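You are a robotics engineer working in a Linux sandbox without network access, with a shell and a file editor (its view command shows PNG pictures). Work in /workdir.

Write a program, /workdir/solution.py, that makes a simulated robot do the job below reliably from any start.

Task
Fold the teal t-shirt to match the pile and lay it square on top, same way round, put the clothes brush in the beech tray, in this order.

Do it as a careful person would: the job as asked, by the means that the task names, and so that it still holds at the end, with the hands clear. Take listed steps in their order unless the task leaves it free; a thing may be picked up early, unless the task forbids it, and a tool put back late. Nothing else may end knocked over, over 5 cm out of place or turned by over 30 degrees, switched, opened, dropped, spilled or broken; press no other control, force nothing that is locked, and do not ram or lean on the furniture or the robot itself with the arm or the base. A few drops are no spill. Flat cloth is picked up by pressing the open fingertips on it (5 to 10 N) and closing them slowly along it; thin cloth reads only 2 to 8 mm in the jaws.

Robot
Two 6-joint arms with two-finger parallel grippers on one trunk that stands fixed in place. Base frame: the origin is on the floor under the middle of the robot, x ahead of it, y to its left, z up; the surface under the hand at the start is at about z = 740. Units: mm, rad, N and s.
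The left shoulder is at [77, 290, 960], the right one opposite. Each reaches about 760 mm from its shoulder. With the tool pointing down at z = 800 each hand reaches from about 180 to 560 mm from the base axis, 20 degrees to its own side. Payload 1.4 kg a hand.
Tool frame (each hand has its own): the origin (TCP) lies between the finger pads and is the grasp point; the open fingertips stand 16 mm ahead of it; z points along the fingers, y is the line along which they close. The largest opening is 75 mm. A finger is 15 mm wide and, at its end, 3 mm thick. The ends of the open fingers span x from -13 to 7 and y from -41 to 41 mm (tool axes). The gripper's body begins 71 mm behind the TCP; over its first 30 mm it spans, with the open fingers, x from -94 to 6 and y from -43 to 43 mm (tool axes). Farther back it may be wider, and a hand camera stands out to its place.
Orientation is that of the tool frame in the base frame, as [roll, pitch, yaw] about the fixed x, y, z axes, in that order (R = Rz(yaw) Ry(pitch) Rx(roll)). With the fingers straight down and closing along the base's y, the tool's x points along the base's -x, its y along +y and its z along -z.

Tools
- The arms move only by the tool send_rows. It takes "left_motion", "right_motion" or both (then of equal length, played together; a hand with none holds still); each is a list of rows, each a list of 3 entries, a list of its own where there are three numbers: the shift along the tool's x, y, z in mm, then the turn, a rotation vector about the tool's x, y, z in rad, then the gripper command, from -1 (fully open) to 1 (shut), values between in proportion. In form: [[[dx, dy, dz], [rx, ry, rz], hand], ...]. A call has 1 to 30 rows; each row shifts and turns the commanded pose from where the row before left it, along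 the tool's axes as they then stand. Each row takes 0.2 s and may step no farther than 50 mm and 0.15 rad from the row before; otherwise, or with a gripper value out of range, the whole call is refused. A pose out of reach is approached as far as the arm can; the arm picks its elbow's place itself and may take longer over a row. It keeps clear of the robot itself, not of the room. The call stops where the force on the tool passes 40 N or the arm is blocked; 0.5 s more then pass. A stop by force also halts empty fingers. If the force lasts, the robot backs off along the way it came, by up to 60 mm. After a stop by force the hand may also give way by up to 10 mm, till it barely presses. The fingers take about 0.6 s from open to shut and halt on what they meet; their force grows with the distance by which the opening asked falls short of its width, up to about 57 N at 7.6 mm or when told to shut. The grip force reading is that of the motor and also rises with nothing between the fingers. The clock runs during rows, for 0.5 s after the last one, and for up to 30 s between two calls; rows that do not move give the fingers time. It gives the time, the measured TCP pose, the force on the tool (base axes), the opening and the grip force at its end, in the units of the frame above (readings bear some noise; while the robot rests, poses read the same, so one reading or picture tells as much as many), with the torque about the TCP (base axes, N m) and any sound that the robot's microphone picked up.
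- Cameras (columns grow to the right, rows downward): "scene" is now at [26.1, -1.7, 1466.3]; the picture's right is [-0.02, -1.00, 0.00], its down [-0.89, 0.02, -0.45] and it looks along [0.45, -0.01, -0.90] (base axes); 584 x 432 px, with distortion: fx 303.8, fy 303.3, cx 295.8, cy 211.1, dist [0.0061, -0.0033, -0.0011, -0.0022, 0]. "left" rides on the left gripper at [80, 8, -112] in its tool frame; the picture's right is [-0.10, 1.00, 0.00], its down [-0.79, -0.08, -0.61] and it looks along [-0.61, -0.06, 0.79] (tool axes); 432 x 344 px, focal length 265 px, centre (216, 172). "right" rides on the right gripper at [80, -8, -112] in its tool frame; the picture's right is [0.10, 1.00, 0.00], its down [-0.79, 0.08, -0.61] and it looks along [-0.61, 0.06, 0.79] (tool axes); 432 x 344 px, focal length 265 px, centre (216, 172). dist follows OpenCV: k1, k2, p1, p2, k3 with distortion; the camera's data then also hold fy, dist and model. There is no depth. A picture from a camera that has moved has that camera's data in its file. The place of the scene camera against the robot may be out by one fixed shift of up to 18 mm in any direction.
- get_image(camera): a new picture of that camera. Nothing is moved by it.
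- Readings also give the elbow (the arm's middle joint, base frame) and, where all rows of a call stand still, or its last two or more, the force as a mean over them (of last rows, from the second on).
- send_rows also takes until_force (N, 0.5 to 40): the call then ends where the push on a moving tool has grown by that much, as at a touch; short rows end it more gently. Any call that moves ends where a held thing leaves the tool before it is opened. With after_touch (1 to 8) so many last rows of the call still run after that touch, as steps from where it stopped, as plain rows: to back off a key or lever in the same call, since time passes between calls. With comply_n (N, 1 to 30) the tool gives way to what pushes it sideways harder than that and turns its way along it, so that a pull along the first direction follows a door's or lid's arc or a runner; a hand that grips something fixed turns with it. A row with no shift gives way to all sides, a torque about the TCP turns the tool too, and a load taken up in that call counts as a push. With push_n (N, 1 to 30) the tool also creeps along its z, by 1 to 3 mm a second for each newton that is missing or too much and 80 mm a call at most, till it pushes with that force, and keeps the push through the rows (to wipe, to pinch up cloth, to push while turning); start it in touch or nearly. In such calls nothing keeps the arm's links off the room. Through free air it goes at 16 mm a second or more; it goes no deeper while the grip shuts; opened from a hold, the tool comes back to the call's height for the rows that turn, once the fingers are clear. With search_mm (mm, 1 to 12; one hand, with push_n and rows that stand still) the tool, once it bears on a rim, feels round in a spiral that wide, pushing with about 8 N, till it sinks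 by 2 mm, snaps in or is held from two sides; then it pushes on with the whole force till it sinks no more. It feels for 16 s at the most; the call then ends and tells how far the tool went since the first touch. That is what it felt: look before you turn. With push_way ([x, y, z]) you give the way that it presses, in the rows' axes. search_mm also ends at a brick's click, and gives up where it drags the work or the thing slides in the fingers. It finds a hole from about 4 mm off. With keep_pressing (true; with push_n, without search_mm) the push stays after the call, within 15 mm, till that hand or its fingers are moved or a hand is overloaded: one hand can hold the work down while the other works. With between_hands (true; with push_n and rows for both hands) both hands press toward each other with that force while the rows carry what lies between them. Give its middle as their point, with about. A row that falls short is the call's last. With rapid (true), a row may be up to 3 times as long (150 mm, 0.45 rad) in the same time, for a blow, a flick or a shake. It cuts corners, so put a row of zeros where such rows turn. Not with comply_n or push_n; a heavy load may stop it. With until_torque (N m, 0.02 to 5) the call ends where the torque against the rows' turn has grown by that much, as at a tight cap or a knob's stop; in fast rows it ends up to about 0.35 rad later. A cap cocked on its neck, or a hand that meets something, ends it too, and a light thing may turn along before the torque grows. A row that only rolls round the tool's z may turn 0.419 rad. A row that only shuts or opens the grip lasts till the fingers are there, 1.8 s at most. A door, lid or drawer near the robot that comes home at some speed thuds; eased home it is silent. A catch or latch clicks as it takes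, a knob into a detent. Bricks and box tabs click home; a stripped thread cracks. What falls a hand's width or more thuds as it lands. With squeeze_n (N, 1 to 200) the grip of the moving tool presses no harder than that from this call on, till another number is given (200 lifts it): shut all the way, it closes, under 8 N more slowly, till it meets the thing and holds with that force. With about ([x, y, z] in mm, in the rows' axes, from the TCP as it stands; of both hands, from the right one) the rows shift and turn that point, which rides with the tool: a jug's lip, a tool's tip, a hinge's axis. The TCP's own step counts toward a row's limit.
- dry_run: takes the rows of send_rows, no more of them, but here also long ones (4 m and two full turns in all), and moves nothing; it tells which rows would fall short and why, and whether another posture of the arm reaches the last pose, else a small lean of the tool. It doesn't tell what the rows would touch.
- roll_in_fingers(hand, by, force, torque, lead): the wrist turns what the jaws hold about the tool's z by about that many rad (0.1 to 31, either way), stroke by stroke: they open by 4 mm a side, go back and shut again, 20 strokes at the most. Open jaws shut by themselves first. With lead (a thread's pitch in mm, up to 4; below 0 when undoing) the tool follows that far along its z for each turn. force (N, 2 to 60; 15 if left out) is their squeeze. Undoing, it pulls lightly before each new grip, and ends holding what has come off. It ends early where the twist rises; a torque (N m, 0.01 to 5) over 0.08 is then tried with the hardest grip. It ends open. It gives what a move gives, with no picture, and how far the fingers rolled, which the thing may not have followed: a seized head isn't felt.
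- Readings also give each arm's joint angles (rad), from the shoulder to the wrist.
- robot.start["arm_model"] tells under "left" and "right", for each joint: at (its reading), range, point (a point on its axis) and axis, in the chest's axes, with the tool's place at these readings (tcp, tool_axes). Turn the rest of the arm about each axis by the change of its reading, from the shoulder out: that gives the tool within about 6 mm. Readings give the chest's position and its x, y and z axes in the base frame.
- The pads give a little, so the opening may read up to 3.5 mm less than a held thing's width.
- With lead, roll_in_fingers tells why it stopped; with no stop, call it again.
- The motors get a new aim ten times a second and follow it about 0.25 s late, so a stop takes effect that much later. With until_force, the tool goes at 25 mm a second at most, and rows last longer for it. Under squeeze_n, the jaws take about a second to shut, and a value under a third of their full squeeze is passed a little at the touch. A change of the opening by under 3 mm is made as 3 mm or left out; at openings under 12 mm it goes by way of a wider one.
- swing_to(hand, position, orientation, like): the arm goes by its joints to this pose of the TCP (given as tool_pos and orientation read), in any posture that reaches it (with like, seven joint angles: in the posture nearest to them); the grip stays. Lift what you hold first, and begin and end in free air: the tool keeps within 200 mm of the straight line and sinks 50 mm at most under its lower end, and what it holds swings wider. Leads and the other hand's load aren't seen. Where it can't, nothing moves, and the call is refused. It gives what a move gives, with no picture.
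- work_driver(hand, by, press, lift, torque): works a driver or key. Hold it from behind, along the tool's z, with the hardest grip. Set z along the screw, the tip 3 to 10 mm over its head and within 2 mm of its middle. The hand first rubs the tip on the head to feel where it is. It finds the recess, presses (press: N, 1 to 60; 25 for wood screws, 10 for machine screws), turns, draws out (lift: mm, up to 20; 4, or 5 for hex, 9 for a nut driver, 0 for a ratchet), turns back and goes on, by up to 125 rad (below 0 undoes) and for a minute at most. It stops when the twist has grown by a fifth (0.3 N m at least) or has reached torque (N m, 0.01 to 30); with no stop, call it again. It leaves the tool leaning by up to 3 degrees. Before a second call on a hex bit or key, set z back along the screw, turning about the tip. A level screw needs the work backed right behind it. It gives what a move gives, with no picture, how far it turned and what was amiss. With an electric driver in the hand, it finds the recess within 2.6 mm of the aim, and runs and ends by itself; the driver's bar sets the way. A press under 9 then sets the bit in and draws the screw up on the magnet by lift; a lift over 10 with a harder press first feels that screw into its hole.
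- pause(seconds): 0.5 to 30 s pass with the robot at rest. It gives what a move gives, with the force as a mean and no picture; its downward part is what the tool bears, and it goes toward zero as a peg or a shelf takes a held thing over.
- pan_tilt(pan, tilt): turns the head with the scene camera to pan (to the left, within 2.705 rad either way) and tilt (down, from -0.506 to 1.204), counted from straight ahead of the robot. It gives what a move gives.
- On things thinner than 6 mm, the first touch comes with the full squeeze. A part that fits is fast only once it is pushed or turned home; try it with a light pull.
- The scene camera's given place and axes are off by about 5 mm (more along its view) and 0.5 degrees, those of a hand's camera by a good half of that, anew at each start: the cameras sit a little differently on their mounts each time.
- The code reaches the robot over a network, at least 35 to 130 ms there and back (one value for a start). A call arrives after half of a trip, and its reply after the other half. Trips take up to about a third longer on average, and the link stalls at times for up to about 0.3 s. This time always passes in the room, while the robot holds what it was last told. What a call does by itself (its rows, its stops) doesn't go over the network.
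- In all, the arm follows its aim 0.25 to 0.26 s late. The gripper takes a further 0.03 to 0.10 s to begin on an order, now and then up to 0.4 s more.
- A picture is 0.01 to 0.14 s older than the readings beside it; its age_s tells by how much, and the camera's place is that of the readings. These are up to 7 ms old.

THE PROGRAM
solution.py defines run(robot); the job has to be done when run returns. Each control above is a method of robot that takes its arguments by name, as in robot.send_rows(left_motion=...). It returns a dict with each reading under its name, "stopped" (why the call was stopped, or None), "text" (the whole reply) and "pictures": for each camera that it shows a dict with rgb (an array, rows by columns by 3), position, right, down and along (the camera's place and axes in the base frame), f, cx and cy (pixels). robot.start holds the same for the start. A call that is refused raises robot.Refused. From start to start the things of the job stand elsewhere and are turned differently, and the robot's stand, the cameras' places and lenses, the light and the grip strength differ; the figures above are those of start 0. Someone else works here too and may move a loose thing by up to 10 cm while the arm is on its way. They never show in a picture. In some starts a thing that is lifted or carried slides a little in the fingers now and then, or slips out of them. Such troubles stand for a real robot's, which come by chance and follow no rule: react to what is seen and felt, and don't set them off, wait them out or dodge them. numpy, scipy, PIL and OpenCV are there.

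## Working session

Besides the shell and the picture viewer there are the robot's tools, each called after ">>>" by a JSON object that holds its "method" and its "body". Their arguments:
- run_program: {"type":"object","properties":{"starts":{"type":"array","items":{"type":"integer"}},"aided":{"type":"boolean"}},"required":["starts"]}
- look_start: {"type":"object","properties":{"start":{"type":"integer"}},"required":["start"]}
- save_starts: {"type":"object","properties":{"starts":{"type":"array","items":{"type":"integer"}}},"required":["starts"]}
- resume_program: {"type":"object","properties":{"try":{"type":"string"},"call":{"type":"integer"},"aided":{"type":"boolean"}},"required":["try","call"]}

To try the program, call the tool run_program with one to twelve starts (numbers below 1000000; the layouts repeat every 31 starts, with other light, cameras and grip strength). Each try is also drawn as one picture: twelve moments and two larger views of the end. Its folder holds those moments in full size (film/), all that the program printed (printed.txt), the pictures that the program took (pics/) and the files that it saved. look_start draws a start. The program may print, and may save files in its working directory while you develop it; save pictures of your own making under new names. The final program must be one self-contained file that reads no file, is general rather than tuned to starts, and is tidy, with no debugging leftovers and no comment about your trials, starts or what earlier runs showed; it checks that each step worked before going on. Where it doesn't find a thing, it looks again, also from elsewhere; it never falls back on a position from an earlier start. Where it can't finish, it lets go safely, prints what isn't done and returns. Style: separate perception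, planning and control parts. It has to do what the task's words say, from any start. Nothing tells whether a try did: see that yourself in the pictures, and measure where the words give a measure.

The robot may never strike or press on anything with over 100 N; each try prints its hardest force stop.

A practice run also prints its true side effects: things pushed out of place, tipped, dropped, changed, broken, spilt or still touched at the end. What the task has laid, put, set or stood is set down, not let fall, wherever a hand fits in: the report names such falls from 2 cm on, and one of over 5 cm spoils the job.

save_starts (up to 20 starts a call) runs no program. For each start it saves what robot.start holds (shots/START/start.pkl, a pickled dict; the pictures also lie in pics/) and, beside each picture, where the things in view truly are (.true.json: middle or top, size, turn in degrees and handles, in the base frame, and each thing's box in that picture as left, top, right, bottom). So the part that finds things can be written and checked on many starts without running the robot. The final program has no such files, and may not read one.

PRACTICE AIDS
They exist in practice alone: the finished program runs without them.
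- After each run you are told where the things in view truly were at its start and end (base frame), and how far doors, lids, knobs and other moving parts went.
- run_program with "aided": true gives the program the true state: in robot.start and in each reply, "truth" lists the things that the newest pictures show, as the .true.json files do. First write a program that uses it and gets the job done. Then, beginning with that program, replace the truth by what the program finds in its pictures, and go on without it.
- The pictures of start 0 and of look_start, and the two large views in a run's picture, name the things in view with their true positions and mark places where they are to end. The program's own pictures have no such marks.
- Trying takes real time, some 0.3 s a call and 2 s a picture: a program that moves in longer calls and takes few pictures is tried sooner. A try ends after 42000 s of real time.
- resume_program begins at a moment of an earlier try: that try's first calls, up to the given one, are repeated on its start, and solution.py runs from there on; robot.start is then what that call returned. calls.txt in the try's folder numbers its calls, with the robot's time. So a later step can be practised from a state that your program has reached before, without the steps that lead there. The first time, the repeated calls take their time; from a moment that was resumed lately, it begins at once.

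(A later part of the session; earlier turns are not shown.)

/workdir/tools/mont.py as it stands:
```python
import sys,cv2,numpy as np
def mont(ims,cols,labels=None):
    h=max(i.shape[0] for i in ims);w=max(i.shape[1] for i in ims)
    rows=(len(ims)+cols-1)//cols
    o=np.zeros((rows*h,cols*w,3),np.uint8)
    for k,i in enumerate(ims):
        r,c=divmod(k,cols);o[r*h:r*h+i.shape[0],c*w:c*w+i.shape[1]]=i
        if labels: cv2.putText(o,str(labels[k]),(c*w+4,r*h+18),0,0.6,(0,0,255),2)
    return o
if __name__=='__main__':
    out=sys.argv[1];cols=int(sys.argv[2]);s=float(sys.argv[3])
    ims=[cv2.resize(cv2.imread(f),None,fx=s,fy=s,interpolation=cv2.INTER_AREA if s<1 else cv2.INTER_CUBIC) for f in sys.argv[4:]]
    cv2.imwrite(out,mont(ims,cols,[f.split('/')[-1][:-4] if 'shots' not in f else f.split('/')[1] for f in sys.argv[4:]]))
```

>>> {"method": "run_program", "body": {"starts": [0,1,2,3,4,5,6,7,8,9], "aided": true}}

```text
start 0: the program ran to its end; ended at 19 s after 12 calls; force stops 0; side effects: none; picture: runs/031_start0/film.png
truly, at the start (base frame, mm): teal t-shirt middle [384.0, 37.0, 747.0], its own corners (two of the hem, then the upper outer ends) [[220.0, 198.0, 742.0], [202.0, -86.0, 742.0], [418.0, -202.0, 743.0], [496.0, 262.0, 743.0]], the middle of its top edge [573.0, 9.0, 746.0], 67% lying open; clothes brush middle [303.0, 333.0, 756.0], turned 114.0 degrees; tee tray top [519.0, -367.0, 745.0], turned -95.0 degrees; folded teal t-shirt middle [306.0, -395.0, 771.0], turned -91.0 degrees; folded teal t-shirt middle [303.0, -392.0, 750.0], turned -93.0 degrees
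truly, at the end (base frame, mm): teal t-shirt middle [384.0, 37.0, 747.0], its own corners (two of the hem, then the upper outer ends) [[220.0, 198.0, 742.0], [202.0, -86.0, 742.0], [418.0, -202.0, 743.0], [496.0, 262.0, 743.0]], the middle of its top edge [573.0, 9.0, 746.0], 67% lying open; clothes brush middle [303.0, 333.0, 756.0], turned 114.0 degrees; tee tray top [519.0, -367.0, 745.0], turned -95.0 degrees; folded teal t-shirt middle [306.0, -395.0, 771.0], turned -91.0 degrees; folded teal t-shirt middle [303.0, -392.0, 750.0], turned -93.0 degrees; beech tray middle [519.0, -367.0, 752.0], turned -95.0 degrees

start 1: the program crashed; ended at 2 s after 2 calls; force stops 0; side effects: none; picture: runs/031_start1/film.png
truly, at the start (base frame, mm): teal t-shirt middle [438.0, 56.0, 747.0], its own corners (two of the hem, then the upper outer ends) [[274.0, 217.0, 742.0], [256.0, -67.0, 742.0], [472.0, -183.0, 742.0], [550.0, 281.0, 742.0]], the middle of its top edge [627.0, 27.0, 746.0], 67% lying open; clothes brush middle [266.0, 273.0, 756.0], turned -1.0 degrees; tee tray top [575.0, -381.0, 745.0], turned -78.0 degrees; folded teal t-shirt middle [311.0, -351.0, 771.0], turned -85.0 degrees; folded teal t-shirt middle [312.0, -344.0, 750.0], turned -88.0 degrees; beech tray middle [575.0, -381.0, 752.0], turned -78.0 degrees
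truly, at the end (base frame, mm): teal t-shirt middle [438.0, 56.0, 747.0], its own corners (two of the hem, then the upper outer ends) [[274.0, 217.0, 742.0], [256.0, -67.0, 742.0], [472.0, -183.0, 742.0], [550.0, 281.0, 742.0]], the middle of its top edge [627.0, 27.0, 746.0], 67% lying open; clothes brush middle [266.0, 273.0, 756.0], turned -1.0 degrees; tee tray top [575.0, -381.0, 745.0], turned -78.0 degrees; folded teal t-shirt middle [311.0, -351.0, 771.0], turned -85.0 degrees; folded teal t-shirt middle [312.0, -344.0, 750.0], turned -88.0 degrees; wheel knob middle [420.0, 530.0, 749.0], turned -90.0 degrees; yellow slider middle [422.0, 602.0, 757.0], turned -102.0 degrees
Traceback (most recent call last):
  File "solution.py", line 445, in run
    c.move(Stop(dict(left=at(P("clothes brush"), 830), right=at(P("beech tray"), 850)), dict(left=tool_axes(0), right=tool_axes(0)), 75, pace=48))
                                                                ~^^^^^^^^^^^^^^
  File "solution.py", line 443, in <lambda>
    P = lambda n: np.array(TRUTH[n]["centre"][:2])
                           ~~~~~^^^
KeyError: 'beech tray'

start 2: the program ran to its end; ended at 19 s after 12 calls; force stops 0; side effects: none; picture: runs/031_start2/film.png
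truly, at the start (base frame, mm): teal t-shirt middle [422.0, 66.0, 747.0], its own corners (two of the hem, then the upper outer ends) [[260.0, 229.0, 742.0], [238.0, -55.0, 742.0], [453.0, -174.0, 742.0], [537.0, 290.0, 742.0]], the middle of its top edge [611.0, 35.0, 746.0], 67% lying open; clothes brush middle [289.0, 319.0, 756.0], turned -147.0 degrees; tee tray top [524.0, -376.0, 745.0], turned -88.0 degrees; folded teal t-shirt middle [313.0, -376.0, 771.0], turned -87.0 degrees; folded teal t-shirt middle [311.0, -371.0, 750.0], turned -90.0 degrees; beech tray middle [524.0, -376.0, 752.0], turned -88.0 degrees
truly, at the end (base frame, mm): teal t-shirt middle [422.0, 66.0, 747.0], its own corners (two of the hem, then the upper outer ends) [[260.0, 229.0, 742.0], [238.0, -55.0, 742.0], [453.0, -174.0, 742.0], [537.0, 290.0, 742.0]], the middle of its top edge [611.0, 35.0, 746.0], 67% lying open; clothes brush middle [289.0, 319.0, 756.0], turned -147.0 degrees; tee tray top [524.0, -376.0, 745.0], turned -88.0 degrees; folded teal t-shirt middle [313.0, -376.0, 771.0], turned -87.0 degrees; folded teal t-shirt middle [311.0, -371.0, 750.0], turned -90.0 degrees; beech tray middle [524.0, -376.0, 752.0], turned -88.0 degrees

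start 3: the program crashed; ended at 2 s after 2 calls; force stops 0; side effects: none; picture: runs/031_start3/film.png
truly, at the start (base frame, mm): teal t-shirt middle [497.0, 57.0, 747.0], its own corners (two of the hem, then the upper outer ends) [[337.0, 222.0, 742.0], [312.0, -61.0, 742.0], [525.0, -183.0, 742.0], [614.0, 280.0, 742.0]], the middle of its top edge [686.0, 24.0, 746.0], 67% lying open; clothes brush middle [392.0, 383.0, 756.0], turned 70.0 degrees; tee tray top [750.0, -297.0, 745.0], turned -105.0 degrees; folded teal t-shirt middle [411.0, -357.0, 771.0], turned -89.0 degrees; folded teal t-shirt middle [408.0, -353.0, 750.0], turned -91.0 degrees
truly, at the end (base frame, mm): teal t-shirt middle [497.0, 57.0, 747.0], its own corners (two of the hem, then the upper outer ends) [[337.0, 222.0, 742.0], [312.0, -61.0, 742.0], [525.0, -183.0, 742.0], [614.0, 280.0, 742.0]], the middle of its top edge [686.0, 24.0, 746.0], 67% lying open; clothes brush middle [392.0, 383.0, 756.0], turned 70.0 degrees; tee tray top [750.0, -297.0, 745.0], turned -105.0 degrees; folded teal t-shirt middle [411.0, -357.0, 771.0], turned -89.0 degrees; folded teal t-shirt middle [408.0, -353.0, 750.0], turned -91.0 degrees; wheel knob middle [520.0, 530.0, 749.0], turned -90.0 degrees
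Traceback (most recent call last):
  File "solution.py", line 445, in run
    c.move(Stop(dict(left=at(P("clothes brush"), 830), right=at(P("beech tray"), 850)), dict(left=tool_axes(0), right=tool_axes(0)), 75, pace=48))
                                                                ~^^^^^^^^^^^^^^
  File "solution.py", line 443, in <lambda>
    P = lambda n: np.array(TRUTH[n]["centre"][:2])
                           ~~~~~^^^
KeyError: 'beech tray'

start 4: the program crashed; ended at 3 s after 2 calls; force stops 0; side effects: none; picture: runs/031_start4/film.png
truly, at the start (base frame, mm): teal t-shirt middle [450.0, 96.0, 747.0], its own corners (two of the hem, then the upper outer ends) [[286.0, 257.0, 742.0], [268.0, -27.0, 742.0], [484.0, -143.0, 742.0], [562.0, 321.0, 742.0]], the middle of its top edge [639.0, 68.0, 746.0], 67% lying open; clothes brush middle [423.0, 406.0, 756.0], turned -74.0 degrees; folded teal t-shirt middle [359.0, -341.0, 771.0], turned -90.0 degrees; folded teal t-shirt middle [356.0, -338.0, 750.0], turned -92.0 degrees
truly, at the end (base frame, mm): teal t-shirt middle [450.0, 96.0, 747.0], its own corners (two of the hem, then the upper outer ends) [[286.0, 257.0, 742.0], [268.0, -27.0, 742.0], [484.0, -143.0, 742.0], [562.0, 321.0, 742.0]], the middle of its top edge [639.0, 68.0, 746.0], 67% lying open; clothes brush middle [423.0, 406.0, 756.0], turned -74.0 degrees; tee tray top [633.0, -328.0, 745.0], turned -79.0 degrees; folded teal t-shirt middle [359.0, -341.0, 771.0], turned -90.0 degrees; folded teal t-shirt middle [356.0, -338.0, 750.0], turned -92.0 degrees
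Traceback (most recent call last):
  File "solution.py", line 445, in run
    c.move(Stop(dict(left=at(P("clothes brush"), 830), right=at(P("beech tray"), 850)), dict(left=tool_axes(0), right=tool_axes(0)), 75, pace=48))
                                                                ~^^^^^^^^^^^^^^
  File "solution.py", line 443, in <lambda>
    P = lambda n: np.array(TRUTH[n]["centre"][:2])
                           ~~~~~^^^
KeyError: 'beech tray'

start 5: the program crashed; ended at 3 s after 2 calls; force stops 0; side effects: none; picture: runs/031_start5/film.png
truly, at the start (base frame, mm): teal t-shirt middle [434.0, 87.0, 747.0], its own corners (two of the hem, then the upper outer ends) [[270.0, 249.0, 742.0], [252.0, -36.0, 742.0], [468.0, -152.0, 743.0], [546.0, 312.0, 743.0]], the middle of its top edge [623.0, 59.0, 746.0], 67% lying open; clothes brush middle [455.0, 420.0, 756.0], turned 103.0 degrees; tee tray top [617.0, -215.0, 745.0], turned -110.0 degrees; folded teal t-shirt middle [361.0, -311.0, 771.0], turned -89.0 degrees; folded teal t-shirt middle [358.0, -307.0, 750.0], turned -91.0 degrees
truly, at the end (base frame, mm): teal t-shirt middle [434.0, 87.0, 747.0], its own corners (two of the hem, then the upper outer ends) [[270.0, 249.0, 742.0], [252.0, -36.0, 742.0], [468.0, -152.0, 743.0], [546.0, 312.0, 743.0]], the middle of its top edge [623.0, 59.0, 746.0], 67% lying open; clothes brush middle [455.0, 420.0, 756.0], turned 103.0 degrees; tee tray top [617.0, -215.0, 745.0], turned -110.0 degrees; folded teal t-shirt middle [361.0, -311.0, 771.0], turned -89.0 degrees; folded teal t-shirt middle [358.0, -307.0, 750.0], turned -91.0 degrees; wheel knob middle [470.0, 580.0, 749.0], turned -90.0 degrees
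Traceback (most recent call last):
  File "solution.py", line 445, in run
    c.move(Stop(dict(left=at(P("clothes brush"), 830), right=at(P("beech tray"), 850)), dict(left=tool_axes(0), right=tool_axes(0)), 75, pace=48))
                                                                ~^^^^^^^^^^^^^^
  File "solution.py", line 443, in <lambda>
    P = lambda n: np.array(TRUTH[n]["centre"][:2])
                           ~~~~~^^^
KeyError: 'beech tray'

start 6: the program crashed; ended at 3 s after 2 calls; force stops 0; side effects: none; picture: runs/031_start6/film.png
truly, at the start (base frame, mm): teal t-shirt middle [453.0, 49.0, 747.0], its own corners (two of the hem, then the upper outer ends) [[303.0, 223.0, 742.0], [261.0, -59.0, 742.0], [467.0, -193.0, 742.0], [583.0, 264.0, 742.0]], the middle of its top edge [639.0, 5.0, 746.0], 67% lying open; clothes brush middle [281.0, 395.0, 756.0], turned 95.0 degrees; tee tray top [619.0, -286.0, 745.0], turned -120.0 degrees; folded teal t-shirt middle [310.0, -354.0, 771.0], turned -92.0 degrees; folded teal t-shirt middle [307.0, -353.0, 750.0], turned -95.0 degrees; wheel knob middle [420.0, 530.0, 749.0], turned -90.0 degrees; beech tray middle [619.0, -286.0, 752.0], turned -120.0 degrees
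truly, at the end (base frame, mm): teal t-shirt middle [453.0, 49.0, 747.0], its own corners (two of the hem, then the upper outer ends) [[303.0, 223.0, 742.0], [261.0, -59.0, 742.0], [467.0, -193.0, 742.0], [583.0, 264.0, 742.0]], the middle of its top edge [639.0, 5.0, 746.0], 67% lying open; clothes brush middle [281.0, 395.0, 756.0], turned 95.0 degrees; tee tray top [619.0, -286.0, 745.0], turned -120.0 degrees; folded teal t-shirt middle [310.0, -354.0, 771.0], turned -92.0 degrees; folded teal t-shirt middle [307.0, -353.0, 750.0], turned -95.0 degrees; wheel knob middle [420.0, 530.0, 749.0], turned -90.0 degrees; yellow slider middle [422.0, 602.0, 757.0], turned -102.0 degrees
Traceback (most recent call last):
  File "solution.py", line 445, in run
    c.move(Stop(dict(left=at(P("clothes brush"), 830), right=at(P("beech tray"), 850)), dict(left=tool_axes(0), right=tool_axes(0)), 75, pace=48))
                                                                ~^^^^^^^^^^^^^^
  File "solution.py", line 443, in <lambda>
    P = lambda n: np.array(TRUTH[n]["centre"][:2])
                           ~~~~~^^^
KeyError: 'beech tray'

start 7: the program crashed; ended at 3 s after 2 calls; force stops 0; side effects: none; picture: runs/031_start7/film.png
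truly, at the start (base frame, mm): teal t-shirt middle [425.0, 80.0, 747.0], its own corners (two of the hem, then the upper outer ends) [[264.0, 245.0, 742.0], [239.0, -38.0, 743.0], [454.0, -159.0, 744.0], [541.0, 303.0, 743.0]], the middle of its top edge [614.0, 46.0, 746.0], 66% lying open; clothes brush middle [424.0, 396.0, 756.0], turned 6.0 degrees; tee tray top [550.0, -203.0, 745.0], turned -100.0 degrees; wheel knob middle [420.0, 580.0, 749.0], turned -90.0 degrees; folded teal t-shirt middle [307.0, -304.0, 771.0], turned -89.0 degrees; folded teal t-shirt middle [304.0, -301.0, 750.0], turned -92.0 degrees; yellow slider middle [422.0, 652.0, 757.0], turned -102.0 degrees; red slider middle [422.0, 735.0, 757.0], turned -82.0 degrees; stop peg middle [495.0, 680.0, 755.0], turned -90.0 degrees; beech tray middle [550.0, -203.0, 752.0], turned -100.0 degrees; blue slider middle [422.0, 818.0, 757.0], turned -85.0 degrees
truly, at the end (base frame, mm): teal t-shirt middle [425.0, 80.0, 747.0], its own corners (two of the hem, then the upper outer ends) [[264.0, 245.0, 742.0], [239.0, -38.0, 743.0], [454.0, -159.0, 744.0], [541.0, 303.0, 743.0]], the middle of its top edge [614.0, 46.0, 746.0], 66% lying open; clothes brush middle [424.0, 396.0, 756.0], turned 6.0 degrees; tee tray top [550.0, -203.0, 745.0], turned -100.0 degrees; folded teal t-shirt middle [307.0, -304.0, 771.0], turned -89.0 degrees; folded teal t-shirt middle [304.0, -301.0, 750.0], turned -92.0 degrees; wheel knob middle [420.0, 580.0, 749.0], turned -90.0 degrees
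Traceback (most recent call last):
  File "solution.py", line 445, in run
    c.move(Stop(dict(left=at(P("clothes brush"), 830), right=at(P("beech tray"), 850)), dict(left=tool_axes(0), right=tool_axes(0)), 75, pace=48))
                                                                ~^^^^^^^^^^^^^^
  File "solution.py", line 443, in <lambda>
    P = lambda n: np.array(TRUTH[n]["centre"][:2])
                           ~~~~~^^^
KeyError: 'beech tray'

start 8: the program crashed; ended at 3 s after 2 calls; force stops 0; side effects: none; picture: runs/031_start8/film.png
truly, at the start (base frame, mm): teal t-shirt middle [499.0, 105.0, 747.0], its own corners (two of the hem, then the upper outer ends) [[317.0, 245.0, 742.0], [334.0, -39.0, 742.0], [563.0, -128.0, 742.0], [582.0, 343.0, 742.0]], the middle of its top edge [691.0, 101.0, 746.0], 66% lying open; clothes brush middle [487.0, 446.0, 756.0], turned -88.0 degrees; folded teal t-shirt middle [357.0, -292.0, 771.0], turned -91.0 degrees; folded teal t-shirt middle [354.0, -291.0, 750.0], turned -94.0 degrees; wheel knob middle [470.0, 580.0, 749.0], turned -90.0 degrees; yellow slider middle [472.0, 652.0, 757.0], turned -102.0 degrees; red slider middle [472.0, 735.0, 757.0], turned -82.0 degrees; stop peg middle [545.0, 680.0, 755.0], turned -90.0 degrees
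truly, at the end (base frame, mm): teal t-shirt middle [499.0, 105.0, 747.0], its own corners (two of the hem, then the upper outer ends) [[317.0, 245.0, 742.0], [334.0, -39.0, 742.0], [563.0, -128.0, 742.0], [582.0, 343.0, 742.0]], the middle of its top edge [691.0, 101.0, 746.0], 66% lying open; clothes brush middle [487.0, 446.0, 756.0], turned -88.0 degrees; tee tray top [689.0, -242.0, 745.0], turned -93.0 degrees; folded teal t-shirt middle [357.0, -292.0, 771.0], turned -91.0 degrees; folded teal t-shirt middle [354.0, -291.0, 750.0], turned -94.0 degrees
Traceback (most recent call last):
  File "solution.py", line 445, in run
    c.move(Stop(dict(left=at(P("clothes brush"), 830), right=at(P("beech tray"), 850)), dict(left=tool_axes(0), right=tool_axes(0)), 75, pace=48))
                                                                ~^^^^^^^^^^^^^^
  File "solution.py", line 443, in <lambda>
    P = lambda n: np.array(TRUTH[n]["centre"][:2])
                           ~~~~~^^^
KeyError: 'beech tray'

start 9: the program crashed; ended at 2 s after 2 calls; force stops 0; side effects: none; picture: runs/031_start9/film.png
truly, at the start (base frame, mm): teal t-shirt middle [384.0, -13.0, 747.0], its own corners (two of the hem, then the upper outer ends) [[220.0, 148.0, 742.0], [202.0, -136.0, 742.0], [418.0, -252.0, 743.0], [496.0, 212.0, 743.0]], the middle of its top edge [573.0, -41.0, 746.0], 67% lying open; clothes brush middle [549.0, 315.0, 756.0], turned 99.0 degrees; wheel knob middle [420.0, 480.0, 749.0], turned -90.0 degrees; yellow slider middle [422.0, 552.0, 757.0], turned -102.0 degrees; folded teal t-shirt middle [312.0, -393.0, 771.0], turned -84.0 degrees; red slider middle [422.0, 635.0, 757.0], turned -82.0 degrees; folded teal t-shirt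 middle [312.0, -386.0, 750.0], turned -86.0 degrees; stop peg middle [495.0, 580.0, 755.0], turned -90.0 degrees; blue slider middle [422.0, 718.0, 757.0], turned -85.0 degrees; treat wheel middle [520.0, 680.0, 749.0], turned -90.0 degrees; beech tray middle [609.0, -296.0, 752.0], turned -89.0 degrees
truly, at the end (base frame, mm): teal t-shirt middle [384.0, -13.0, 747.0], its own corners (two of the hem, then the upper outer ends) [[220.0, 148.0, 742.0], [202.0, -136.0, 742.0], [418.0, -252.0, 743.0], [496.0, 212.0, 743.0]], the middle of its top edge [573.0, -41.0, 746.0], 67% lying open; clothes brush middle [549.0, 315.0, 756.0], turned 99.0 degrees; tee tray top [609.0, -296.0, 745.0], turned -89.0 degrees; folded teal t-shirt middle [312.0, -393.0, 771.0], turned -84.0 degrees; folded teal t-shirt middle [312.0, -386.0, 750.0], turned -86.0 degrees; wheel knob middle [420.0, 480.0, 749.0], turned -90.0 degrees; yellow slider middle [422.0, 552.0, 757.0], turned -102.0 degrees
Traceback (most recent call last):
  File "solution.py", line 445, in run
    c.move(Stop(dict(left=at(P("clothes brush"), 830), right=at(P("beech tray"), 850)), dict(left=tool_axes(0), right=tool_axes(0)), 75, pace=48))
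                                                                ~^^^^^^^^^^^^^^
  File "solution.py", line 443, in <lambda>
    P = lambda n: np.array(TRUTH[n]["centre"][:2])
                           ~~~~~^^^
KeyError: 'beech tray'
```

>>> {"method": "run_program", "body": {"starts": [10,11,12,13,14,15,16,17,18,19], "aided": true}}

```text
start 10: the program ran to its end; ended at 21 s after 12 calls; force stops 0; side effects: none; picture: runs/032_start10/film.png
truly, at the start (base frame, mm): teal t-shirt middle [380.0, 161.0, 747.0], its own corners (two of the hem, then the upper outer ends) [[215.0, 321.0, 742.0], [199.0, 37.0, 742.0], [416.0, -78.0, 742.0], [490.0, 387.0, 742.0]], the middle of its top edge [570.0, 134.0, 746.0], 66% lying open; clothes brush middle [310.0, 463.0, 756.0], turned -21.0 degrees; tee tray top [531.0, -172.0, 745.0], turned -100.0 degrees; folded teal t-shirt middle [312.0, -294.0, 771.0], turned -88.0 degrees; folded teal t-shirt middle [309.0, -290.0, 750.0], turned -91.0 degrees; beech tray middle [531.0, -172.0, 752.0], turned -100.0 degrees
truly, at the end (base frame, mm): teal t-shirt middle [380.0, 161.0, 747.0], its own corners (two of the hem, then the upper outer ends) [[215.0, 321.0, 742.0], [199.0, 37.0, 742.0], [416.0, -78.0, 742.0], [490.0, 387.0, 742.0]], the middle of its top edge [570.0, 134.0, 746.0], 66% lying open; clothes brush middle [310.0, 463.0, 756.0], turned -21.0 degrees; tee tray top [531.0, -172.0, 745.0], turned -100.0 degrees; folded teal t-shirt middle [312.0, -294.0, 771.0], turned -88.0 degrees; folded teal t-shirt middle [309.0, -290.0, 750.0], turned -91.0 degrees; beech tray middle [531.0, -172.0, 752.0], turned -100.0 degrees; wheel knob middle [420.0, 630.0, 749.0], turned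 -90.0 degrees

start 11: the program crashed; ended at 2 s after 2 calls; force stops 0; side effects: none; picture: runs/032_start11/film.png
truly, at the start (base frame, mm): teal t-shirt middle [516.0, 96.0, 747.0], its own corners (two of the hem, then the upper outer ends) [[355.0, 260.0, 742.0], [332.0, -24.0, 742.0], [546.0, -144.0, 742.0], [632.0, 320.0, 742.0]], the middle of its top edge [705.0, 65.0, 746.0], 67% lying open; clothes brush middle [431.0, 441.0, 756.0], turned -138.0 degrees; tee tray top [664.0, -284.0, 745.0], turned -102.0 degrees; folded teal t-shirt middle [411.0, -302.0, 771.0], turned -91.0 degrees; folded teal t-shirt middle [408.0, -300.0, 750.0], turned -93.0 degrees
truly, at the end (base frame, mm): teal t-shirt middle [516.0, 96.0, 747.0], its own corners (two of the hem, then the upper outer ends) [[355.0, 260.0, 742.0], [332.0, -24.0, 742.0], [546.0, -144.0, 742.0], [632.0, 320.0, 742.0]], the middle of its top edge [705.0, 65.0, 746.0], 67% lying open; clothes brush middle [431.0, 441.0, 756.0], turned -138.0 degrees; tee tray top [664.0, -284.0, 745.0], turned -102.0 degrees; folded teal t-shirt middle [411.0, -302.0, 771.0], turned -91.0 degrees; folded teal t-shirt middle [408.0, -300.0, 750.0], turned -93.0 degrees
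Traceback (most recent call last):
  File "solution.py", line 445, in run
    c.move(Stop(dict(left=at(P("clothes brush"), 830), right=at(P("beech tray"), 850)), dict(left=tool_axes(0), right=tool_axes(0)), 75, pace=48))
                                                                ~^^^^^^^^^^^^^^
  File "solution.py", line 443, in <lambda>
    P = lambda n: np.array(TRUTH[n]["centre"][:2])
                           ~~~~~^^^
KeyError: 'beech tray'

start 12: the program crashed; ended at 3 s after 2 calls; force stops 0; side effects: none; picture: runs/032_start12/film.png
truly, at the start (base frame, mm): teal t-shirt middle [434.0, 37.0, 747.0], its own corners (two of the hem, then the upper outer ends) [[270.0, 199.0, 742.0], [252.0, -86.0, 742.0], [468.0, -202.0, 743.0], [546.0, 262.0, 743.0]], the middle of its top edge [623.0, 9.0, 746.0], 67% lying open; clothes brush middle [429.0, 329.0, 756.0], turned 33.0 degrees; tee tray top [625.0, -296.0, 745.0], turned -76.0 degrees; folded teal t-shirt middle [361.0, -416.0, 771.0], turned -89.0 degrees; folded teal t-shirt middle [358.0, -412.0, 750.0], turned -91.0 degrees; beech tray middle [625.0, -296.0, 752.0], turned -76.0 degrees; wheel knob middle [470.0, 530.0, 749.0], turned -90.0 degrees
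truly, at the end (base frame, mm): teal t-shirt middle [434.0, 37.0, 747.0], its own corners (two of the hem, then the upper outer ends) [[270.0, 199.0, 742.0], [252.0, -86.0, 742.0], [468.0, -202.0, 743.0], [546.0, 262.0, 743.0]], the middle of its top edge [623.0, 9.0, 746.0], 67% lying open; clothes brush middle [429.0, 329.0, 756.0], turned 33.0 degrees; tee tray top [625.0, -296.0, 745.0], turned -76.0 degrees; folded teal t-shirt middle [361.0, -416.0, 771.0], turned -89.0 degrees; folded teal t-shirt middle [358.0, -412.0, 750.0], turned -91.0 degrees; wheel knob middle [470.0, 530.0, 749.0], turned -90.0 degrees
Traceback (most recent call last):
  File "solution.py", line 445, in run
    c.move(Stop(dict(left=at(P("clothes brush"), 830), right=at(P("beech tray"), 850)), dict(left=tool_axes(0), right=tool_axes(0)), 75, pace=48))
                                                                ~^^^^^^^^^^^^^^
  File "solution.py", line 443, in <lambda>
    P = lambda n: np.array(TRUTH[n]["centre"][:2])
                           ~~~~~^^^
KeyError: 'beech tray'

start 13: the program crashed; ended at 3 s after 2 calls; force stops 0; side effects: none; picture: runs/032_start13/film.png
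truly, at the start (base frame, mm): teal t-shirt middle [429.0, 52.0, 747.0], its own corners (two of the hem, then the upper outer ends) [[267.0, 215.0, 742.0], [246.0, -69.0, 742.0], [461.0, -188.0, 742.0], [543.0, 277.0, 742.0]], the middle of its top edge [618.0, 22.0, 746.0], 67% lying open; clothes brush middle [400.0, 425.0, 756.0], turned -41.0 degrees; tee tray top [651.0, -310.0, 745.0], turned -110.0 degrees; folded teal t-shirt middle [361.0, -343.0, 771.0], turned -87.0 degrees; folded teal t-shirt middle [360.0, -338.0, 750.0], turned -90.0 degrees
truly, at the end (base frame, mm): teal t-shirt middle [429.0, 52.0, 747.0], its own corners (two of the hem, then the upper outer ends) [[267.0, 215.0, 742.0], [246.0, -69.0, 742.0], [461.0, -188.0, 742.0], [543.0, 277.0, 742.0]], the middle of its top edge [618.0, 22.0, 746.0], 67% lying open; clothes brush middle [400.0, 425.0, 756.0], turned -41.0 degrees; tee tray top [651.0, -310.0, 745.0], turned -110.0 degrees; folded teal t-shirt middle [361.0, -343.0, 771.0], turned -87.0 degrees; folded teal t-shirt middle [360.0, -338.0, 750.0], turned -90.0 degrees; wheel knob middle [470.0, 530.0, 749.0], turned -90.0 degrees
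Traceback (most recent call last):
  File "solution.py", line 445, in run
    c.move(Stop(dict(left=at(P("clothes brush"), 830), right=at(P("beech tray"), 850)), dict(left=tool_axes(0), right=tool_axes(0)), 75, pace=48))
                                                                ~^^^^^^^^^^^^^^
  File "solution.py", line 443, in <lambda>
    P = lambda n: np.array(TRUTH[n]["centre"][:2])
                           ~~~~~^^^
KeyError: 'beech tray'

start 14: the program crashed; ended at 3 s after 2 calls; force stops 0; side effects: none; picture: runs/032_start14/film.png
truly, at the start (base frame, mm): teal t-shirt middle [453.0, 79.0, 747.0], its own corners (two of the hem, then the upper outer ends) [[290.0, 241.0, 742.0], [270.0, -43.0, 742.0], [486.0, -160.0, 742.0], [566.0, 304.0, 742.0]], the middle of its top edge [642.0, 50.0, 746.0], 66% lying open; clothes brush middle [371.0, 373.0, 756.0], turned -37.0 degrees; folded teal t-shirt middle [361.0, -311.0, 771.0], turned -89.0 degrees; folded teal t-shirt middle [358.0, -307.0, 750.0], turned -91.0 degrees; wheel knob middle [470.0, 580.0, 749.0], turned -90.0 degrees
truly, at the end (base frame, mm): teal t-shirt middle [453.0, 79.0, 747.0], its own corners (two of the hem, then the upper outer ends) [[290.0, 241.0, 742.0], [270.0, -43.0, 742.0], [486.0, -160.0, 742.0], [566.0, 304.0, 742.0]], the middle of its top edge [642.0, 50.0, 746.0], 66% lying open; clothes brush middle [371.0, 373.0, 756.0], turned -37.0 degrees; tee tray top [708.0, -222.0, 745.0], turned -109.0 degrees; folded teal t-shirt middle [361.0, -311.0, 771.0], turned -89.0 degrees; folded teal t-shirt middle [358.0, -307.0, 750.0], turned -91.0 degrees
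Traceback (most recent call last):
  File "solution.py", line 445, in run
    c.move(Stop(dict(left=at(P("clothes brush"), 830), right=at(P("beech tray"), 850)), dict(left=tool_axes(0), right=tool_axes(0)), 75, pace=48))
                                                                ~^^^^^^^^^^^^^^
  File "solution.py", line 443, in <lambda>
    P = lambda n: np.array(TRUTH[n]["centre"][:2])
                           ~~~~~^^^
KeyError: 'beech tray'

start 15: the program crashed; ended at 2 s after 2 calls; force stops 0; side effects: none; picture: runs/032_start15/film.png
truly, at the start (base frame, mm): teal t-shirt middle [370.0, -20.0, 747.0], its own corners (two of the hem, then the upper outer ends) [[203.0, 137.0, 742.0], [190.0, -147.0, 742.0], [409.0, -259.0, 742.0], [478.0, 207.0, 742.0]], the middle of its top edge [560.0, -45.0, 746.0], 66% lying open; clothes brush middle [351.0, 287.0, 756.0], turned 56.0 degrees; tee tray top [617.0, -312.0, 745.0], turned -53.0 degrees; folded teal t-shirt middle [301.0, -420.0, 771.0], turned -88.0 degrees; folded teal t-shirt middle [298.0, -415.0, 750.0], turned -91.0 degrees; wheel knob middle [420.0, 480.0, 749.0], turned -90.0 degrees
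truly, at the end (base frame, mm): teal t-shirt middle [370.0, -20.0, 747.0], its own corners (two of the hem, then the upper outer ends) [[203.0, 137.0, 742.0], [190.0, -147.0, 742.0], [409.0, -259.0, 742.0], [478.0, 207.0, 742.0]], the middle of its top edge [560.0, -45.0, 746.0], 66% lying open; clothes brush middle [351.0, 287.0, 756.0], turned 56.0 degrees; tee tray top [617.0, -312.0, 745.0], turned -53.0 degrees; folded teal t-shirt middle [301.0, -420.0, 771.0], turned -88.0 degrees; folded teal t-shirt middle [298.0, -415.0, 750.0], turned -91.0 degrees; wheel knob middle [420.0, 480.0, 749.0], turned -90.0 degrees; yellow slider middle [422.0, 552.0, 757.0], turned -102.0 degrees; stop peg middle [495.0, 580.0, 755.0], turned -90.0 degrees
Traceback (most recent call last):
  File "solution.py", line 445, in run
    c.move(Stop(dict(left=at(P("clothes brush"), 830), right=at(P("beech tray"), 850)), dict(left=tool_axes(0), right=tool_axes(0)), 75, pace=48))
                                                                ~^^^^^^^^^^^^^^
  File "solution.py", line 443, in <lambda>
    P = lambda n: np.array(TRUTH[n]["centre"][:2])
                           ~~~~~^^^
KeyError: 'beech tray'

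start 16: the program crashed; ended at 2 s after 2 calls; force stops 0; side effects: none; picture: runs/032_start16/film.png
truly, at the start (base frame, mm): teal t-shirt middle [509.0, -53.0, 747.0], its own corners (two of the hem, then the upper outer ends) [[351.0, 114.0, 742.0], [322.0, -169.0, 742.0], [534.0, -293.0, 742.0], [629.0, 168.0, 742.0]], the middle of its top edge [697.0, -88.0, 746.0], 67% lying open; clothes brush middle [460.0, 302.0, 756.0], turned -80.0 degrees; wheel knob middle [470.0, 430.0, 749.0], turned -90.0 degrees; yellow slider middle [472.0, 502.0, 757.0], turned -102.0 degrees; red slider middle [472.0, 585.0, 757.0], turned -82.0 degrees; folded teal t-shirt middle [357.0, -476.0, 771.0], turned -87.0 degrees; stop peg middle [545.0, 530.0, 755.0], turned -90.0 degrees; folded teal t-shirt middle [356.0, -471.0, 750.0], turned -89.0 degrees; blue slider middle [472.0, 668.0, 757.0], turned -85.0 degrees; treat wheel middle [570.0, 630.0, 749.0], turned -90.0 degrees
truly, at the end (base frame, mm): teal t-shirt middle [509.0, -53.0, 747.0], its own corners (two of the hem, then the upper outer ends) [[351.0, 114.0, 742.0], [322.0, -169.0, 742.0], [534.0, -293.0, 742.0], [629.0, 168.0, 742.0]], the middle of its top edge [697.0, -88.0, 746.0], 67% lying open; clothes brush middle [460.0, 302.0, 756.0], turned -80.0 degrees; tee tray top [624.0, -452.0, 745.0], turned -72.0 degrees; folded teal t-shirt middle [357.0, -476.0, 771.0], turned -87.0 degrees; folded teal t-shirt middle [356.0, -471.0, 750.0], turned -89.0 degrees; wheel knob middle [470.0, 430.0, 749.0], turned -90.0 degrees; yellow slider middle [472.0, 502.0, 757.0], turned -102.0 degrees
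Traceback (most recent call last):
  File "solution.py", line 445, in run
    c.move(Stop(dict(left=at(P("clothes brush"), 830), right=at(P("beech tray"), 850)), dict(left=tool_axes(0), right=tool_axes(0)), 75, pace=48))
                                                                ~^^^^^^^^^^^^^^
  File "solution.py", line 443, in <lambda>
    P = lambda n: np.array(TRUTH[n]["centre"][:2])
                           ~~~~~^^^
KeyError: 'beech tray'

start 17: the program crashed; ended at 2 s after 2 calls; force stops 0; side effects: none; picture: runs/032_start17/film.png
truly, at the start (base frame, mm): teal t-shirt middle [468.0, 86.0, 747.0], its own corners (two of the hem, then the upper outer ends) [[298.0, 241.0, 742.0], [291.0, -44.0, 742.0], [511.0, -152.0, 742.0], [571.0, 316.0, 742.0]], the middle of its top edge [658.0, 65.0, 746.0], 67% lying open; clothes brush middle [445.0, 414.0, 756.0], turned 134.0 degrees; tee tray top [601.0, -346.0, 745.0], turned -100.0 degrees; folded teal t-shirt middle [356.0, -302.0, 771.0], turned -88.0 degrees; folded teal t-shirt middle [353.0, -297.0, 750.0], turned -91.0 degrees; beech tray middle [601.0, -346.0, 752.0], turned -100.0 degrees
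truly, at the end (base frame, mm): teal t-shirt middle [468.0, 86.0, 747.0], its own corners (two of the hem, then the upper outer ends) [[298.0, 241.0, 742.0], [291.0, -44.0, 742.0], [511.0, -152.0, 742.0], [571.0, 316.0, 742.0]], the middle of its top edge [658.0, 65.0, 746.0], 67% lying open; clothes brush middle [445.0, 414.0, 756.0], turned 134.0 degrees; tee tray top [601.0, -346.0, 745.0], turned -100.0 degrees; folded teal t-shirt middle [356.0, -302.0, 771.0], turned -88.0 degrees; folded teal t-shirt middle [353.0, -297.0, 750.0], turned -91.0 degrees; wheel knob middle [470.0, 580.0, 749.0], turned -90.0 degrees
Traceback (most recent call last):
  File "solution.py", line 445, in run
    c.move(Stop(dict(left=at(P("clothes brush"), 830), right=at(P("beech tray"), 850)), dict(left=tool_axes(0), right=tool_axes(0)), 75, pace=48))
                                                                ~^^^^^^^^^^^^^^
  File "solution.py", line 443, in <lambda>
    P = lambda n: np.array(TRUTH[n]["centre"][:2])
                           ~~~~~^^^
KeyError: 'beech tray'

start 18: the program crashed; ended at 2 s after 2 calls; force stops 0; side effects: none; picture: runs/032_start18/film.png
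truly, at the start (base frame, mm): teal t-shirt middle [384.0, -13.0, 747.0], its own corners (two of the hem, then the upper outer ends) [[220.0, 148.0, 742.0], [202.0, -136.0, 742.0], [418.0, -252.0, 743.0], [496.0, 212.0, 743.0]], the middle of its top edge [573.0, -41.0, 746.0], 67% lying open; clothes brush middle [454.0, 258.0, 756.0], turned 87.0 degrees; wheel knob middle [420.0, 480.0, 749.0], turned -90.0 degrees; folded teal t-shirt middle [305.0, -397.0, 771.0], turned -89.0 degrees; yellow slider middle [422.0, 552.0, 757.0], turned -102.0 degrees; folded teal t-shirt middle [302.0, -393.0, 750.0], turned -92.0 degrees; red slider middle [422.0, 635.0, 757.0], turned -82.0 degrees; stop peg middle [495.0, 580.0, 755.0], turned -90.0 degrees; blue slider middle [422.0, 718.0, 757.0], turned -85.0 degrees; beech tray middle [610.0, -385.0, 752.0], turned -95.0 degrees; treat wheel middle [520.0, 680.0, 749.0], turned -90.0 degrees
truly, at the end (base frame, mm): teal t-shirt middle [384.0, -13.0, 747.0], its own corners (two of the hem, then the upper outer ends) [[220.0, 148.0, 742.0], [202.0, -136.0, 742.0], [418.0, -252.0, 743.0], [496.0, 212.0, 743.0]], the middle of its top edge [573.0, -41.0, 746.0], 67% lying open; clothes brush middle [454.0, 258.0, 756.0], turned 87.0 degrees; tee tray top [610.0, -385.0, 745.0], turned -95.0 degrees; folded teal t-shirt middle [305.0, -397.0, 771.0], turned -89.0 degrees; folded teal t-shirt middle [302.0, -393.0, 750.0], turned -92.0 degrees; wheel knob middle [420.0, 480.0, 749.0], turned -90.0 degrees; yellow slider middle [422.0, 552.0, 757.0], turned -102.0 degrees
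Traceback (most recent call last):
  File "solution.py", line 445, in run
    c.move(Stop(dict(left=at(P("clothes brush"), 830), right=at(P("beech tray"), 850)), dict(left=tool_axes(0), right=tool_axes(0)), 75, pace=48))
                                                                ~^^^^^^^^^^^^^^
  File "solution.py", line 443, in <lambda>
    P = lambda n: np.array(TRUTH[n]["centre"][:2])
                           ~~~~~^^^
KeyError: 'beech tray'

start 19: the program crashed; ended at 2 s after 2 calls; force stops 0; side effects: none; picture: runs/032_start19/film.png
truly, at the start (base frame, mm): teal t-shirt middle [464.0, -69.0, 747.0], its own corners (two of the hem, then the upper outer ends) [[301.0, 93.0, 742.0], [281.0, -191.0, 742.0], [496.0, -308.0, 742.0], [577.0, 156.0, 742.0]], the middle of its top edge [653.0, -98.0, 746.0], 66% lying open; clothes brush middle [366.0, 276.0, 756.0], turned -103.0 degrees; folded teal t-shirt middle [362.0, -475.0, 771.0], turned -91.0 degrees; folded teal t-shirt middle [359.0, -473.0, 750.0], turned -94.0 degrees; beech tray middle [623.0, -361.0, 752.0], turned -62.0 degrees; wheel knob middle [470.0, 430.0, 749.0], turned -90.0 degrees
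truly, at the end (base frame, mm): teal t-shirt middle [464.0, -69.0, 747.0], its own corners (two of the hem, then the upper outer ends) [[301.0, 93.0, 742.0], [281.0, -191.0, 742.0], [496.0, -308.0, 742.0], [577.0, 156.0, 742.0]], the middle of its top edge [653.0, -98.0, 746.0], 66% lying open; clothes brush middle [366.0, 276.0, 756.0], turned -103.0 degrees; tee tray top [623.0, -361.0, 745.0], turned -62.0 degrees; folded teal t-shirt middle [362.0, -475.0, 771.0], turned -91.0 degrees; folded teal t-shirt middle [359.0, -473.0, 750.0], turned -94.0 degrees; wheel knob middle [470.0, 430.0, 749.0], turned -90.0 degrees; yellow slider middle [472.0, 502.0, 757.0], turned -102.0 degrees; stop peg middle [545.0, 530.0, 755.0], turned -90.0 degrees; red slider middle [472.0, 585.0, 757.0], turned -82.0 degrees
Traceback (most recent call last):
  File "solution.py", line 445, in run
    c.move(Stop(dict(left=at(P("clothes brush"), 830), right=at(P("beech tray"), 850)), dict(left=tool_axes(0), right=tool_axes(0)), 75, pace=48))
                                                                ~^^^^^^^^^^^^^^
  File "solution.py", line 443, in <lambda>
    P = lambda n: np.array(TRUTH[n]["centre"][:2])
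                           ~~~~~^^^
KeyError: 'beech tray'
```

```bash
cd /workdir; ls runs/031_start1/pics; python3 - <<'EOF'
import glob,cv2,numpy as np
a=[]
for k in (0,3,10,16,15,7):
    d=glob.glob(f'/workdir/runs/03[12]_start{k}')[0]
    a.append(cv2.imread(sorted(glob.glob(d+'/pics/*scene.png'))[1]))
cv2.imwrite('/workdir/v/a.png',np.vstack([np.hstack(a[:3]),np.hstack(a[3:])]))
EOF
cat runs/031_start1/pics/002_scene.json; cat tools/top.py
```

```text
000_left.json
000_left.png
000_right.json
000_right.png
000_scene.json
000_scene.png
002_scene.json
002_scene.png
{"position": [29.0, -4.6, 1468.9], "right": [-0.0609, -0.9981, 0.0], "down": [-0.8776, 0.0536, -0.4764], "along": [0.4755, -0.029, -0.8792], "f": 257.4, "cx": 295.8, "cy": 211.1, "fy": 256.9, "dist": [0.0061, -0.0033, -0.0011, -0.0022, 0], "model": "radial", "age_s": 0.042}import sys,cv2,json,numpy as np
sys.path.insert(0,'/workdir/tools')
from mont import mont
def load(f):
    c=json.load(open(f[:-4]+'.json'));c['rgb']=cv2.imread(f)[:,:,::-1].copy()
    for k in ('position','right','down','along'): c[k]=np.array(c[k],float)
    return c
def proj(c,P):
    d=P-c['position'];z=d@c['along'];x=d@c['right']/z;y=d@c['down']/z
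    k1,k2,p1,p2,k3=c.get('dist',[0]*5);r=x*x+y*y;g=1+k1*r+k2*r*r+k3*r**3
    return c['f']*(x*g+2*p1*x*y+p2*(r+2*x*x))+c['cx'],c.get('fy',c['f'])*(y*g+p1*(r+2*y*y)+2*p2*x*y)+c['cy']
def top(c,x0=130,x1=830,y0=-620,y1=520,s=0.8,z=742,grid=True):
    X,Y=np.meshgrid(np.arange(x1,x0,-1/s),np.arange(y1,y0,-1/s),indexing='ij')
    u,v=proj(c,np.stack([X,Y,X*0+z],-1))
    o=cv2.remap(c['rgb'][:,:,::-1],u.astype('f4'),v.astype('f4'),cv2.INTER_CUBIC)
    o=(255*(o/255.)**0.75).astype('u1')
    if grid:
        for x in range(0,1000,50):
            for y in range(-700,700,50):
                cv2.circle(o,(int((y1-y)*s),int((x1-x)*s)),1 if x%100==0 and y%100==0 else 0,(0,255,255),-1)
        for x in range(0,1000,100): cv2.putText(o,str(x),(0,int((x1-x)*s)+4),0,.38,(0,255,255))
        for y in range(-700,700,100): cv2.putText(o,str(y),(int((y1-y)*s)-12,o.shape[0]-3),0,.38,(0,255,255))
    return o
if __name__=='__main__':
    import argparse,glob
    a=argparse.ArgumentParser();a.add_argument('f',nargs='+');a.add_argument('-c',type=int,default=2);a.add_argument('-s',type=float,default=.7)
    a.add_argument('-b',type=float,nargs=4,default=[130,830,-620,520]);a.add_argument('-z',type=float,default=742);a.add_argument('-o',default='/workdir/v/a.png')
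    a=a.parse_args()
    cv2.imwrite(a.o,mont([top(load(f),*a.b,a.s,a.z) for f in a.f],a.c,[f.split('/')[1][:14]+' '+f.split('/')[-1][:3] for f in a.f]))
```

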